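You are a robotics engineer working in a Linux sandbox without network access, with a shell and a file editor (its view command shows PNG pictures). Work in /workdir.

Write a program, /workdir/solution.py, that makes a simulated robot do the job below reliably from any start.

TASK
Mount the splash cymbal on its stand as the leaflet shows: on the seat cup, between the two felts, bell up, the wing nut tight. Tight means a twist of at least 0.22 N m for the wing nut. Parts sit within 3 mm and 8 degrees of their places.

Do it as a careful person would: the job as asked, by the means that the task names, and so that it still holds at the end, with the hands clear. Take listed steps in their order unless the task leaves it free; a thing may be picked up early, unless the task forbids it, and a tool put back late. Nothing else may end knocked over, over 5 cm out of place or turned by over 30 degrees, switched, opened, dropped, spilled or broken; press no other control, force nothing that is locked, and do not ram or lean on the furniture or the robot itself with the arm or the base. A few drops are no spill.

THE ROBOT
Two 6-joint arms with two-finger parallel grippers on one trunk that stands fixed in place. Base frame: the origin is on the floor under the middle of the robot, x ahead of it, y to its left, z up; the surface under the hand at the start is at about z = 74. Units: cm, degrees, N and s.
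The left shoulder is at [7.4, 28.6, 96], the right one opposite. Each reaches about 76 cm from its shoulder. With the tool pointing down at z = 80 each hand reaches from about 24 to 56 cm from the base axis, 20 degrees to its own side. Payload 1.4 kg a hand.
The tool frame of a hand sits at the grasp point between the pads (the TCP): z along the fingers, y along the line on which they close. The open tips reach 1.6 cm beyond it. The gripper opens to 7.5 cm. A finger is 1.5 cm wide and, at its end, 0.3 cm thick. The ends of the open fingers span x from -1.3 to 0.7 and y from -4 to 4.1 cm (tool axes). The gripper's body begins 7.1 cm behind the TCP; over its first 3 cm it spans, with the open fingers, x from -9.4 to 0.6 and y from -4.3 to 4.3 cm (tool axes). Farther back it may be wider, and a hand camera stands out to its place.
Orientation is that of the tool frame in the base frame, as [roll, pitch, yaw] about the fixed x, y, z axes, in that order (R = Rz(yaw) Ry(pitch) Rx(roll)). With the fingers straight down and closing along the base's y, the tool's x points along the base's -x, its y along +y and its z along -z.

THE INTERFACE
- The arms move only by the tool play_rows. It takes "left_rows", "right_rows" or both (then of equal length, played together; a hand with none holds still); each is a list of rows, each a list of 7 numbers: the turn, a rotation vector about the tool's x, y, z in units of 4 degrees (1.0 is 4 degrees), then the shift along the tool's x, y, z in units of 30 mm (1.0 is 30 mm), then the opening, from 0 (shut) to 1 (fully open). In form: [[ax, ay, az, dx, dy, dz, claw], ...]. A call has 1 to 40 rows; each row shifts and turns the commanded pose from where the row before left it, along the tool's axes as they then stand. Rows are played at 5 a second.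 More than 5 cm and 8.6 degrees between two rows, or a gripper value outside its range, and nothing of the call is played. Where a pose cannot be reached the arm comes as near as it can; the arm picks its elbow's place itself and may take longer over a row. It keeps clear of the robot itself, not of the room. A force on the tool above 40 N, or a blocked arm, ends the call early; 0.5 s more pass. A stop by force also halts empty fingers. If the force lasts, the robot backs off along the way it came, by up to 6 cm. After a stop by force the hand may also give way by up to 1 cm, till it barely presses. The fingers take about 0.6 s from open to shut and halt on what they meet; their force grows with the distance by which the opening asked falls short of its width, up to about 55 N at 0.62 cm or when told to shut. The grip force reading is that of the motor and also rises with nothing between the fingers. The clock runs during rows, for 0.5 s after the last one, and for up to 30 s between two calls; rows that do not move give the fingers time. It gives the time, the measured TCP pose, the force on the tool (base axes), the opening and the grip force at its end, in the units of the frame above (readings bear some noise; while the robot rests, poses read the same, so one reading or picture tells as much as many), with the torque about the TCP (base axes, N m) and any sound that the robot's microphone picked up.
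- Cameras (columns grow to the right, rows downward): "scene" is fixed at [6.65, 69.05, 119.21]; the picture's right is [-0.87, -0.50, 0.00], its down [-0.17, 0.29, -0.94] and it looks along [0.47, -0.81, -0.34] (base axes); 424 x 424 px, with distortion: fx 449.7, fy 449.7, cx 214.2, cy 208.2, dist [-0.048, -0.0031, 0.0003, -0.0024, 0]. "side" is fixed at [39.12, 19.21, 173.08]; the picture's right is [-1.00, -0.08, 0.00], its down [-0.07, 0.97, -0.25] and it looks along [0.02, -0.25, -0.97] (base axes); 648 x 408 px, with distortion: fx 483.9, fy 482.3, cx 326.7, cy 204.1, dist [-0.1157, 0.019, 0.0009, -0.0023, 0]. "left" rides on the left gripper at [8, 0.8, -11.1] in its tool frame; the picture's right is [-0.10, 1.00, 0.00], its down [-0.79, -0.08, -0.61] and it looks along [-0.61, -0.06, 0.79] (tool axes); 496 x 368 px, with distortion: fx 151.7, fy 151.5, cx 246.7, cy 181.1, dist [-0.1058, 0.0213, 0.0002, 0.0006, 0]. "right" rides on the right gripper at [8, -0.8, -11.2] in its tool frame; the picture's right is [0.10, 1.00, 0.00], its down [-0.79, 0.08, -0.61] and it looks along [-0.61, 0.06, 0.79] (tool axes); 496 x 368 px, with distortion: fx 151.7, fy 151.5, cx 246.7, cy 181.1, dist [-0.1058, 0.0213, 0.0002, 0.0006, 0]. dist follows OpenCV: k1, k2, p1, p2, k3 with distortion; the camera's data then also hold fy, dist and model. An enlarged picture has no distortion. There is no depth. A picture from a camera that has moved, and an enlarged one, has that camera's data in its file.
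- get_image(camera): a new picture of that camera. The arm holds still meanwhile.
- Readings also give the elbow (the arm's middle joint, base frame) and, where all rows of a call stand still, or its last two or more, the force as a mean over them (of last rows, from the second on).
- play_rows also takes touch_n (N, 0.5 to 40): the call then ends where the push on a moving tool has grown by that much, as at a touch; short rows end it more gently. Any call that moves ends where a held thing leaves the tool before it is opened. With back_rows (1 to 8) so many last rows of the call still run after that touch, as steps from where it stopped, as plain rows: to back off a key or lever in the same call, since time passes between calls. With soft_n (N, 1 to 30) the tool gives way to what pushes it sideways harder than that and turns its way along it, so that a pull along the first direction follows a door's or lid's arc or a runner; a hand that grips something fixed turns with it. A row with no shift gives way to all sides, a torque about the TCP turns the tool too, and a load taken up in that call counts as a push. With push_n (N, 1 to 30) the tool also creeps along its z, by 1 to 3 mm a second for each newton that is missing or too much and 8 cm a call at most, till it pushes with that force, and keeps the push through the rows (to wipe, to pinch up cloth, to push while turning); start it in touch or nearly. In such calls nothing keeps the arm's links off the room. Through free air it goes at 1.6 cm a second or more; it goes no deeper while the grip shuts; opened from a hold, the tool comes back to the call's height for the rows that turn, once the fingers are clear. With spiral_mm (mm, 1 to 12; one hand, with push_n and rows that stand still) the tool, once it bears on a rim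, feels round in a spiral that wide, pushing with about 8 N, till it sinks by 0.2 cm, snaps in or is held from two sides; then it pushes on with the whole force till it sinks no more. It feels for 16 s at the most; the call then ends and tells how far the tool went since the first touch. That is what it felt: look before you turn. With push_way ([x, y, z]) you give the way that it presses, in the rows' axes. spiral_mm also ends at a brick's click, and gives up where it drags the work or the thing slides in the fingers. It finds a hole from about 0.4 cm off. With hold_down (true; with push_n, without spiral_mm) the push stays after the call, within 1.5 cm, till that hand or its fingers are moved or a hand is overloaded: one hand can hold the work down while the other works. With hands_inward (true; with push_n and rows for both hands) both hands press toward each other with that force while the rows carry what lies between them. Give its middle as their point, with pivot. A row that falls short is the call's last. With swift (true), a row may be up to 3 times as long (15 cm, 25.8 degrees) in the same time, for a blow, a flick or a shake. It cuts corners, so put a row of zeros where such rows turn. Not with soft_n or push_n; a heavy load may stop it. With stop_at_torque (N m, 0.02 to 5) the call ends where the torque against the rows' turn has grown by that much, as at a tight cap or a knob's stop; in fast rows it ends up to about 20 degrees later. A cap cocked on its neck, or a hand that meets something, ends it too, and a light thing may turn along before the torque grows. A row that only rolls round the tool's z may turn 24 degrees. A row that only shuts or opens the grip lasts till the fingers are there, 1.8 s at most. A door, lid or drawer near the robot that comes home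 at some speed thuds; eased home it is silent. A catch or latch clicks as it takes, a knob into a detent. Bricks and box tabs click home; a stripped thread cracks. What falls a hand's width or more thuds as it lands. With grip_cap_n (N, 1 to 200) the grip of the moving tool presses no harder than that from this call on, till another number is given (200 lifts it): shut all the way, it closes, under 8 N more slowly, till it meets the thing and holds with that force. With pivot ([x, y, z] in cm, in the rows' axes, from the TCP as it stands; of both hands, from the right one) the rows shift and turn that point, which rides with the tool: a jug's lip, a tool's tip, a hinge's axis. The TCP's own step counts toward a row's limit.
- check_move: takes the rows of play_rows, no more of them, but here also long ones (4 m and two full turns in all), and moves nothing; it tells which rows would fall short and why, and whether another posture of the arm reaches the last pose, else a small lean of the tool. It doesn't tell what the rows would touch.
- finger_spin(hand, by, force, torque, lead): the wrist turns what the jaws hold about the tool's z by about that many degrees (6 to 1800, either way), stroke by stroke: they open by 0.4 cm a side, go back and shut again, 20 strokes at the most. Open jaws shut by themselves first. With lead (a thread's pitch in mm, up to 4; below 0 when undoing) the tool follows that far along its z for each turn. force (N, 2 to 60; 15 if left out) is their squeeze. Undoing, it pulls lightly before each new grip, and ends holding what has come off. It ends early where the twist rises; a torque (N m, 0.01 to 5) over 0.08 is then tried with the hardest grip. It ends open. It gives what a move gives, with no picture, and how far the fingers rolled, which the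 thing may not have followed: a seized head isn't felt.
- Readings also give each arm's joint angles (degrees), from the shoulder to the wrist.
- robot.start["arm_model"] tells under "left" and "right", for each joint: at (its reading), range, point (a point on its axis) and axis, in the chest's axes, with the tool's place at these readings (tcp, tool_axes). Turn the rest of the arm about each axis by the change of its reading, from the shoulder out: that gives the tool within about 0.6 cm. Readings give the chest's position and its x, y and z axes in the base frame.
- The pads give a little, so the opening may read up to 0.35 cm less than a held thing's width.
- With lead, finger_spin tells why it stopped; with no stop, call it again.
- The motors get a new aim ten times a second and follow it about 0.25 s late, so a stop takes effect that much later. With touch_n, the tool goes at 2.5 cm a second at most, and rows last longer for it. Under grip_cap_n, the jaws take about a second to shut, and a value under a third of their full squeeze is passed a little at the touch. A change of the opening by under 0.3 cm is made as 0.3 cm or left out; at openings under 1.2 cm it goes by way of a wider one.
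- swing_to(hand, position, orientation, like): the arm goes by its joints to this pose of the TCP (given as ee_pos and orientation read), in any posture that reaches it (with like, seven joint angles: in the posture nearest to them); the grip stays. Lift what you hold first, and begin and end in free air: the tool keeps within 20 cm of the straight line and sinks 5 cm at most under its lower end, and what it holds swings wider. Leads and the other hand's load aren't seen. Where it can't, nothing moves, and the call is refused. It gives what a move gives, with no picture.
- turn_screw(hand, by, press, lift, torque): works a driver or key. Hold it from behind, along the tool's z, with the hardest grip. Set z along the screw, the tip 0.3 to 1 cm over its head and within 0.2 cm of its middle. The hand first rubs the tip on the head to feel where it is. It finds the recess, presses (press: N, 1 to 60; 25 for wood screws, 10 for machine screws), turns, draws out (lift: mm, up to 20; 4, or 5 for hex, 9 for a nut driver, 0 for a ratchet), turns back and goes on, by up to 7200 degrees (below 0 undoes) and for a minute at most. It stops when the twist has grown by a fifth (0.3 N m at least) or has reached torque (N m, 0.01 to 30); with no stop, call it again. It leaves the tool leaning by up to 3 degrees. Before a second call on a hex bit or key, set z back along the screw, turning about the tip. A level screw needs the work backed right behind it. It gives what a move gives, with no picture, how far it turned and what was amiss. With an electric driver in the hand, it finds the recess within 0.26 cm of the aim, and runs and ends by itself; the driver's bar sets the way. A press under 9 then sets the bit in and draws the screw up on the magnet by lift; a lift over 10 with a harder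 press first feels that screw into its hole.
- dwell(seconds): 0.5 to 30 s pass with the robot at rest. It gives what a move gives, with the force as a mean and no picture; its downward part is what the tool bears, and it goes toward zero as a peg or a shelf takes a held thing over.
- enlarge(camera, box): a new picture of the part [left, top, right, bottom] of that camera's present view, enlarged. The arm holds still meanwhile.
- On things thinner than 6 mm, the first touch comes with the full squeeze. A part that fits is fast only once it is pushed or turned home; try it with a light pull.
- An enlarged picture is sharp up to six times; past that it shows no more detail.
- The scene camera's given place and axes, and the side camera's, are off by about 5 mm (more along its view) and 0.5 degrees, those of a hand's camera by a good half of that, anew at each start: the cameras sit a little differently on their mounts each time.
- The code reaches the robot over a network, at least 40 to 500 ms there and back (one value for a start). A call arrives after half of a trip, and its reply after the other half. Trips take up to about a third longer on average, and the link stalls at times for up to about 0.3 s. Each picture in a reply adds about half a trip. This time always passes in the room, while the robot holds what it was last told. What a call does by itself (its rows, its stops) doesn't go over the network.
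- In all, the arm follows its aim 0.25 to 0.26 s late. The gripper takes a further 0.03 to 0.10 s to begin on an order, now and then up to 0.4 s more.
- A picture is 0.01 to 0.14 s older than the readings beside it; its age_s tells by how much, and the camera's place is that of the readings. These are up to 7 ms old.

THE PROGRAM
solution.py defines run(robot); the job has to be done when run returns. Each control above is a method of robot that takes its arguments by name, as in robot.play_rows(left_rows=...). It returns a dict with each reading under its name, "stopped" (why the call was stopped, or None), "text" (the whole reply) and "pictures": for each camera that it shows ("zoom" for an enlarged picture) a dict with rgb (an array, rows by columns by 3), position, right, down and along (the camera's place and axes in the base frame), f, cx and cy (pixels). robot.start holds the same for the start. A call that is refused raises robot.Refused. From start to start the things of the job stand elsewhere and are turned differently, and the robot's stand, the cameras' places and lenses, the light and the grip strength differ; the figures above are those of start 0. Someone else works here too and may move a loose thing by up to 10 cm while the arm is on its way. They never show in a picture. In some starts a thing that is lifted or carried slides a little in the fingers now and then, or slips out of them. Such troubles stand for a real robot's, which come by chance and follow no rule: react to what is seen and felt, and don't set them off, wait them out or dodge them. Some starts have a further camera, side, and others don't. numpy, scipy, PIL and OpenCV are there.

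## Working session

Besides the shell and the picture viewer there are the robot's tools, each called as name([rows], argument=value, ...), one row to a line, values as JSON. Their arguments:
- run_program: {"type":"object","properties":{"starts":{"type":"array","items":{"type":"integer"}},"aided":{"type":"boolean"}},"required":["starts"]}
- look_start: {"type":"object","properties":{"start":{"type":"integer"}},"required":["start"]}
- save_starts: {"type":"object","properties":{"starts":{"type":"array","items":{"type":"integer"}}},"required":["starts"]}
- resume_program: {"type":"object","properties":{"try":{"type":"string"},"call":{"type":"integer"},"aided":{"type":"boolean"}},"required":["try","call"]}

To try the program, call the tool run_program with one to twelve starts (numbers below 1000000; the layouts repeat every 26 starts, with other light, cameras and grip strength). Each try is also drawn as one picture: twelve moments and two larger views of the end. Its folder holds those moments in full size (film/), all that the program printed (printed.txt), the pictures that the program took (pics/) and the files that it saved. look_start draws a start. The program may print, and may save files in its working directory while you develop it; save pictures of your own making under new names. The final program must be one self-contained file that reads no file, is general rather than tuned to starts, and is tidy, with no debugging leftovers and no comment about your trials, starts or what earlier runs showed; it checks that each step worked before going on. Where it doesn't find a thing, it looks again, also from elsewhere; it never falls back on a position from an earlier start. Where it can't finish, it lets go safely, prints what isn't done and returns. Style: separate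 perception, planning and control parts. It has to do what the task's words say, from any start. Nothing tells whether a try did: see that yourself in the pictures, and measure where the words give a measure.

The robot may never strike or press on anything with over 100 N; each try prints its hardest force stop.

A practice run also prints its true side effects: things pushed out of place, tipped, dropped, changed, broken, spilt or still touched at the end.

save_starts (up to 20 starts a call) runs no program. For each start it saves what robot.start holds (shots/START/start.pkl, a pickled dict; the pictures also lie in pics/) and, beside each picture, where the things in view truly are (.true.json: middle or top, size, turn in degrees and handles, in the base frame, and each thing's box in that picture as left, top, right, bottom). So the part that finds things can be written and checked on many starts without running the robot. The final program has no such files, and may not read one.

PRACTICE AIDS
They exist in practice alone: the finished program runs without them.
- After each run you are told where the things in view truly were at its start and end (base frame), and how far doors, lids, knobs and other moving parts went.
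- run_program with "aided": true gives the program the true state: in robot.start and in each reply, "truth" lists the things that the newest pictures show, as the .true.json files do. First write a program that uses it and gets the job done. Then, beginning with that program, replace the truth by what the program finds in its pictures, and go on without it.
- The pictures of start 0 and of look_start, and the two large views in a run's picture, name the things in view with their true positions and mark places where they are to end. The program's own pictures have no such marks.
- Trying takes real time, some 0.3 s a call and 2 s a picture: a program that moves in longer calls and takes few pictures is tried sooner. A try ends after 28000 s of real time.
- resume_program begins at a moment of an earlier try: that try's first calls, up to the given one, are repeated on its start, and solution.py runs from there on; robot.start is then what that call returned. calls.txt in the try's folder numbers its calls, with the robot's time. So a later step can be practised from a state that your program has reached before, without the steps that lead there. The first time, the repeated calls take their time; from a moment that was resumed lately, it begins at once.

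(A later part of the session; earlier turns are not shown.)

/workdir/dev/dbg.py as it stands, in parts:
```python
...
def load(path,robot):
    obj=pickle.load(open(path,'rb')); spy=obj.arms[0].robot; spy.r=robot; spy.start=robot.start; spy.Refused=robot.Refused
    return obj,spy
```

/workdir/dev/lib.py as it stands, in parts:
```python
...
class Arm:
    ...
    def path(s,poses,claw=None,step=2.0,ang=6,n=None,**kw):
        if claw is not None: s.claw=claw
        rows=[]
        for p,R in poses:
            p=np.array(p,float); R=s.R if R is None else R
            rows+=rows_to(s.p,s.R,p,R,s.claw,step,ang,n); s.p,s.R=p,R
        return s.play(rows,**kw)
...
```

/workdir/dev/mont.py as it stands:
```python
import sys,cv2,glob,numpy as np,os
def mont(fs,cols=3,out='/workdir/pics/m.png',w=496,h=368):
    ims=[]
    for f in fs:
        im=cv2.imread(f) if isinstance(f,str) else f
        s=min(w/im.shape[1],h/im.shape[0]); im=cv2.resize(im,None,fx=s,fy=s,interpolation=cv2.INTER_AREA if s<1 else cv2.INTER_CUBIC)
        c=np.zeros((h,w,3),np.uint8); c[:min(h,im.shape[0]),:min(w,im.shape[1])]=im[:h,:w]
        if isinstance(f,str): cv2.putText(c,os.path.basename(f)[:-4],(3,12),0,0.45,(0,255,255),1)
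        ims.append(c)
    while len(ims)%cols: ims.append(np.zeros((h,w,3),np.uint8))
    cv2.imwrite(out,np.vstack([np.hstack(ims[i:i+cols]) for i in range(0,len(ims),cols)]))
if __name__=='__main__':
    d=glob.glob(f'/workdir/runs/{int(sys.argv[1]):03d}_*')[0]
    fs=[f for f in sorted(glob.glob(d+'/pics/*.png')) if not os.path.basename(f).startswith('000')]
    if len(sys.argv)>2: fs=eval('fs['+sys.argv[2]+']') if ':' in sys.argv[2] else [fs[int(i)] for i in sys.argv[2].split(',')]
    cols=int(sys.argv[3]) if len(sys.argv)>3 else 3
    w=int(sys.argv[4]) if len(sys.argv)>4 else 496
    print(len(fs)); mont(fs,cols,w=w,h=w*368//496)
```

View /workdir/pics/m.png

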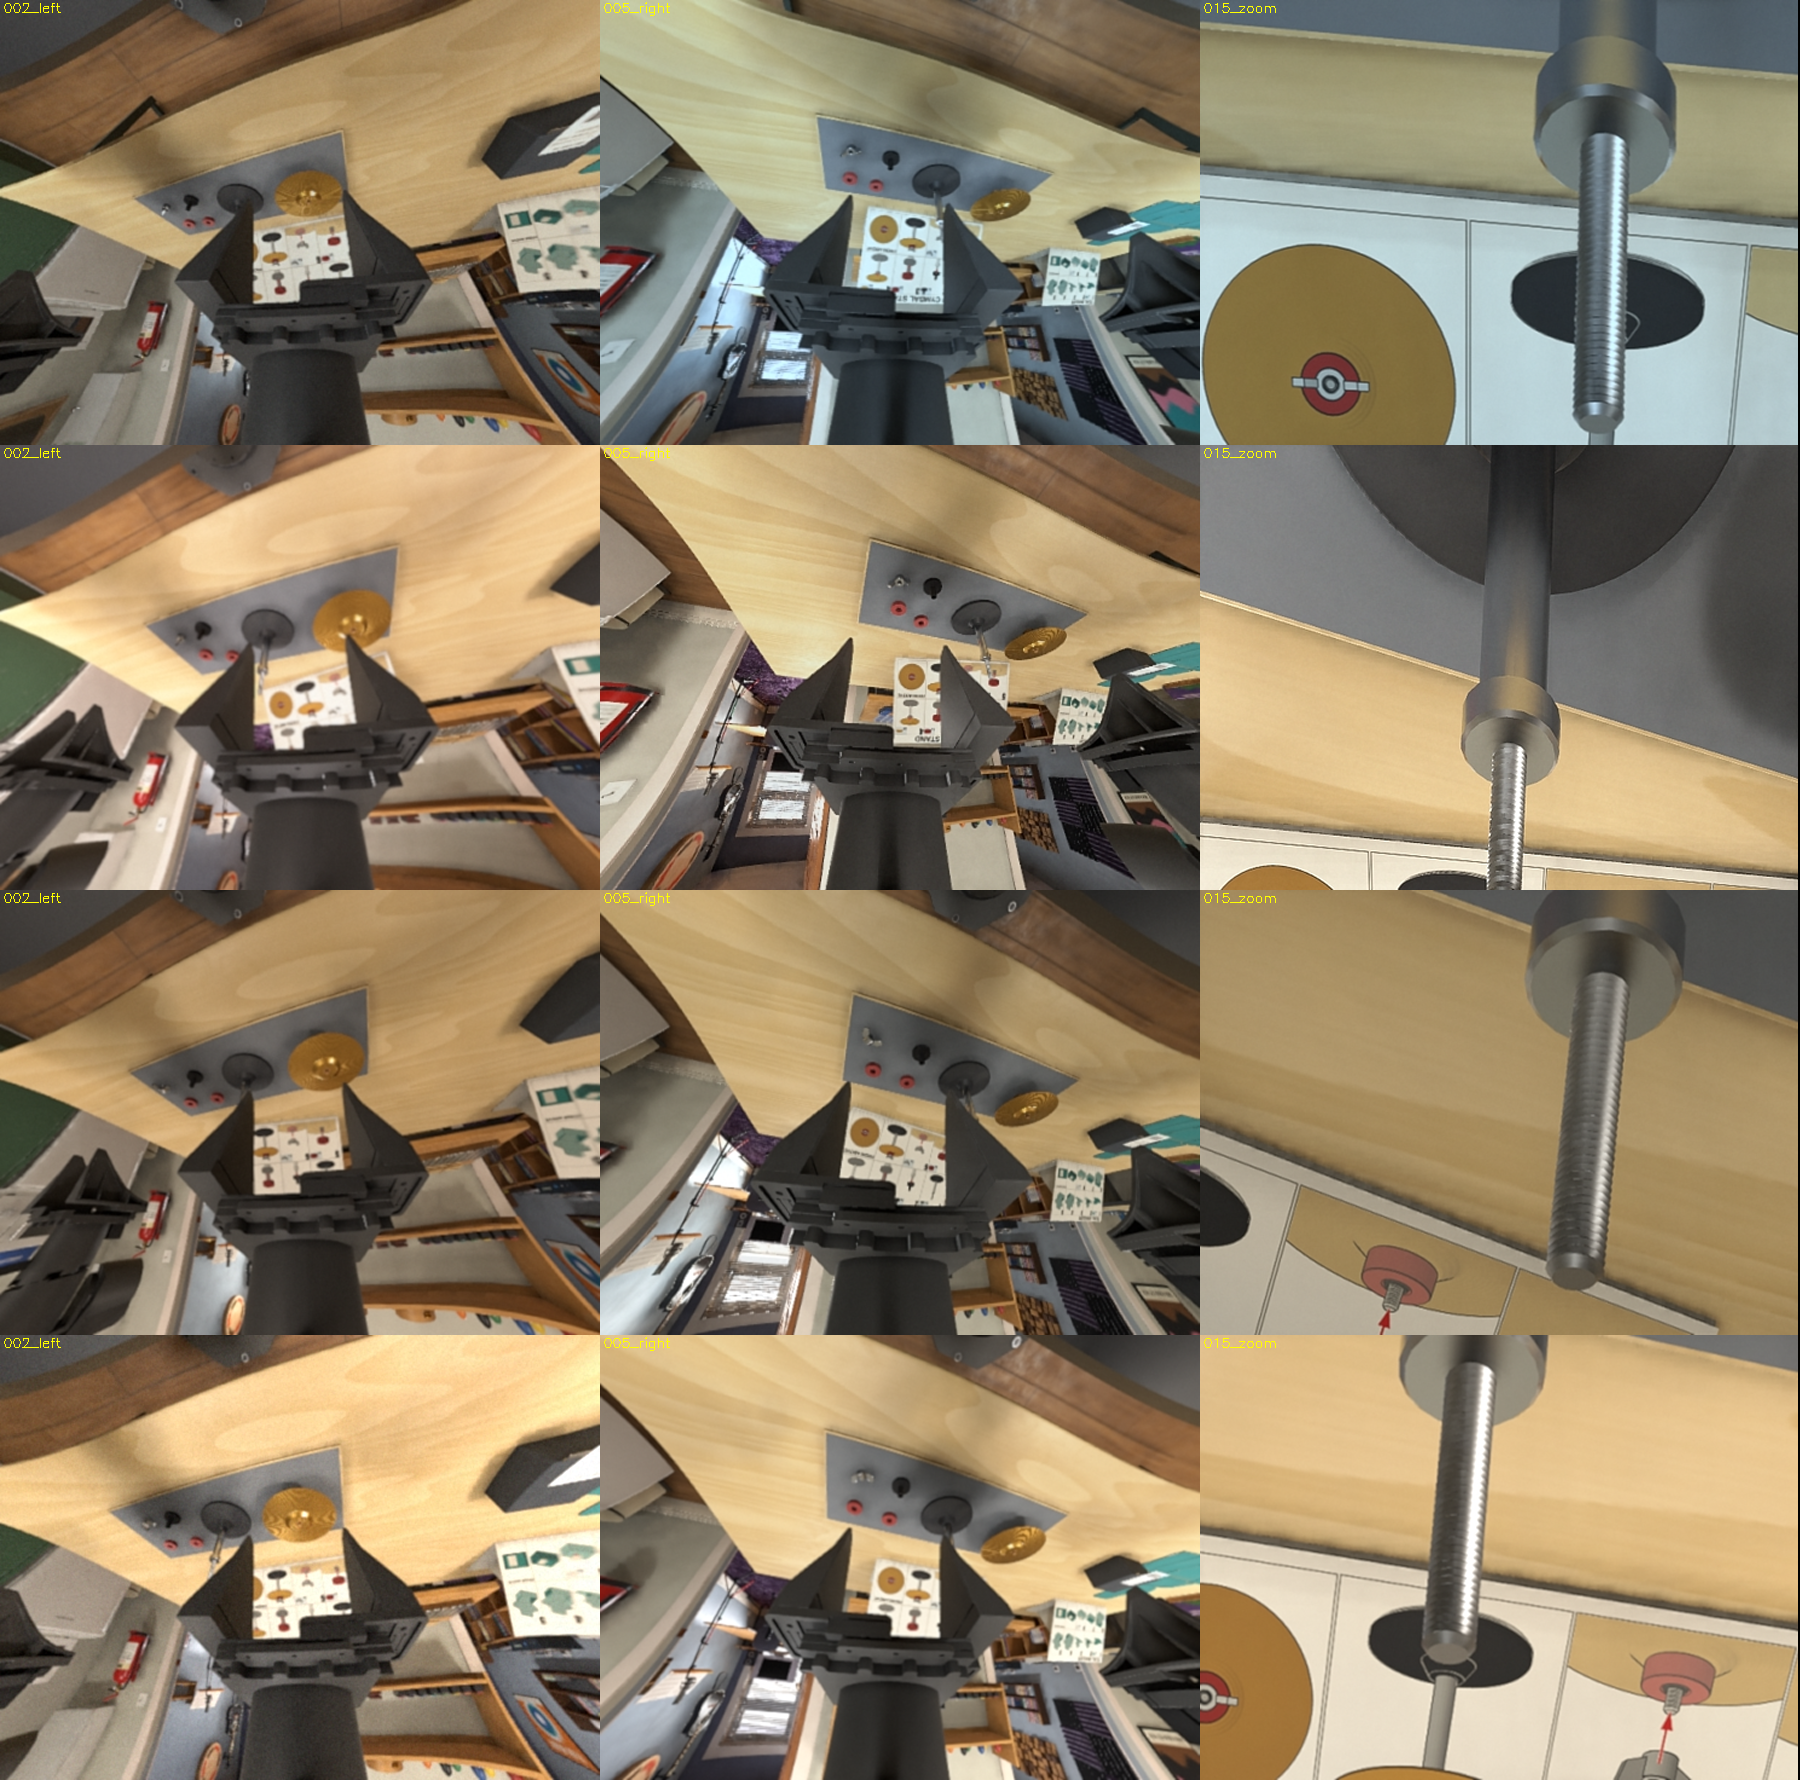

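```bash
cd /workdir; cp -r src dev/src_old; python3 - <<'E'
import pickle,numpy as np
for i in range(13):
    s=pickle.load(open(f'shots/{i}/start.pkl','rb')); print(i,s['left_ee_pos'],s['left_orientation'],s['right_ee_pos'],s['right_orientation'],s['left_width'],s['chest position'],list(s['pictures']))
import sys; sys.path.insert(0,'dev')
from mont import mont
mont([f'runs/006_start{i}/pics/{n}.png' for i,n in ((8,'021_zoom'),(10,'021_zoom'),(1,'021_zoom'),(8,'043_zoom'),(10,'043_zoom'),(1,'043_zoom'))],3,w=600,h=445)
E
```

```text
0 [26.87, 4.44, 97.85] [-179.3, -0.1, 179.7] [27.97, -18.28, 101.1] [179.6, 0.0, 180.0] 7.49 [0.0, -0.02, 96.0] ['scene', 'right', 'left', 'side']
1 [27.33, 2.54, 97.84] [-179.9, 0.7, 179.6] [29.51, -25.68, 100.44] [179.5, -0.9, 180.0] 7.51 [0.01, -0.02, 96.0] ['scene', 'right', 'left', 'side']
2 [25.59, 10.28, 102.87] [-179.6, 1.0, 179.9] [29.71, -15.38, 97.73] [179.2, 0.3, 180.0] 7.49 [0.01, 0.0, 96.01] ['scene', 'right', 'left', 'side']
3 [31.23, 11.55, 97.82] [-179.3, 0.1, 179.8] [33.64, -20.6, 97.7] [179.3, 0.1, -179.9] 7.5 [-0.01, -0.0, 96.0] ['scene', 'right', 'left', 'side']
4 [25.57, 9.38, 101.38] [-179.2, 0.0, 179.7] [34.02, -19.94, 97.9] [-179.4, -0.2, -179.9] 7.49 [0.0, 0.01, 96.0] ['scene', 'right', 'left', 'side']
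5 [30.26, 14.34, 97.69] [-180.0, 0.5, 179.8] [31.4, -11.78, 97.73] [-179.8, 0.6, -179.7] 7.51 [0.01, 0.0, 95.99] ['scene', 'right', 'left', 'side']
6 [31.4, 11.98, 97.69] [179.8, 0.6, 180.0] [29.53, -15.71, 97.69] [179.3, 0.2, -179.9] 7.51 [0.02, -0.01, 96.0] ['scene', 'right', 'left', 'side']
7 [31.43, 10.93, 97.82] [-179.5, 0.0, 179.7] [30.7, -12.89, 97.7] [179.4, 0.0, -179.8] 7.5 [0.02, -0.0, 95.99] ['scene', 'right', 'left', 'side']
8 [26.4, 7.52, 100.94] [180.0, 0.6, 179.7] [34.08, -20.02, 97.68] [179.7, 0.2, -180.0] 7.51 [0.0, -0.0, 95.99] ['scene', 'right', 'left', 'side']
9 [26.64, 6.55, 97.73] [179.7, 0.5, 179.6] [24.22, -48.55, 97.5] [-179.5, 0.1, 179.7] 7.5 [-0.0, -0.01, 96.0] ['scene', 'right', 'left', 'side']
10 [26.88, 5.58, 97.81] [-179.8, 0.6, 179.7] [30.01, -25.64, 99.7] [179.5, 0.2, -180.0] 7.5 [-0.02, 0.02, 95.99] ['scene', 'right', 'left', 'side']
11 [27.27, 2.92, 97.82] [-179.9, 0.7, 179.6] [32.15, -22.82, 97.71] [179.4, 0.2, -179.8] 7.5 [0.01, -0.0, 95.99] ['scene', 'right', 'left', 'side']
12 [30.67, 13.52, 97.75] [179.7, 0.4, -179.3] [31.44, -11.59, 97.77] [-179.9, 0.6, -179.8] 7.49 [-0.02, 0.01, 96.01] ['scene', 'right', 'left', 'side']
```

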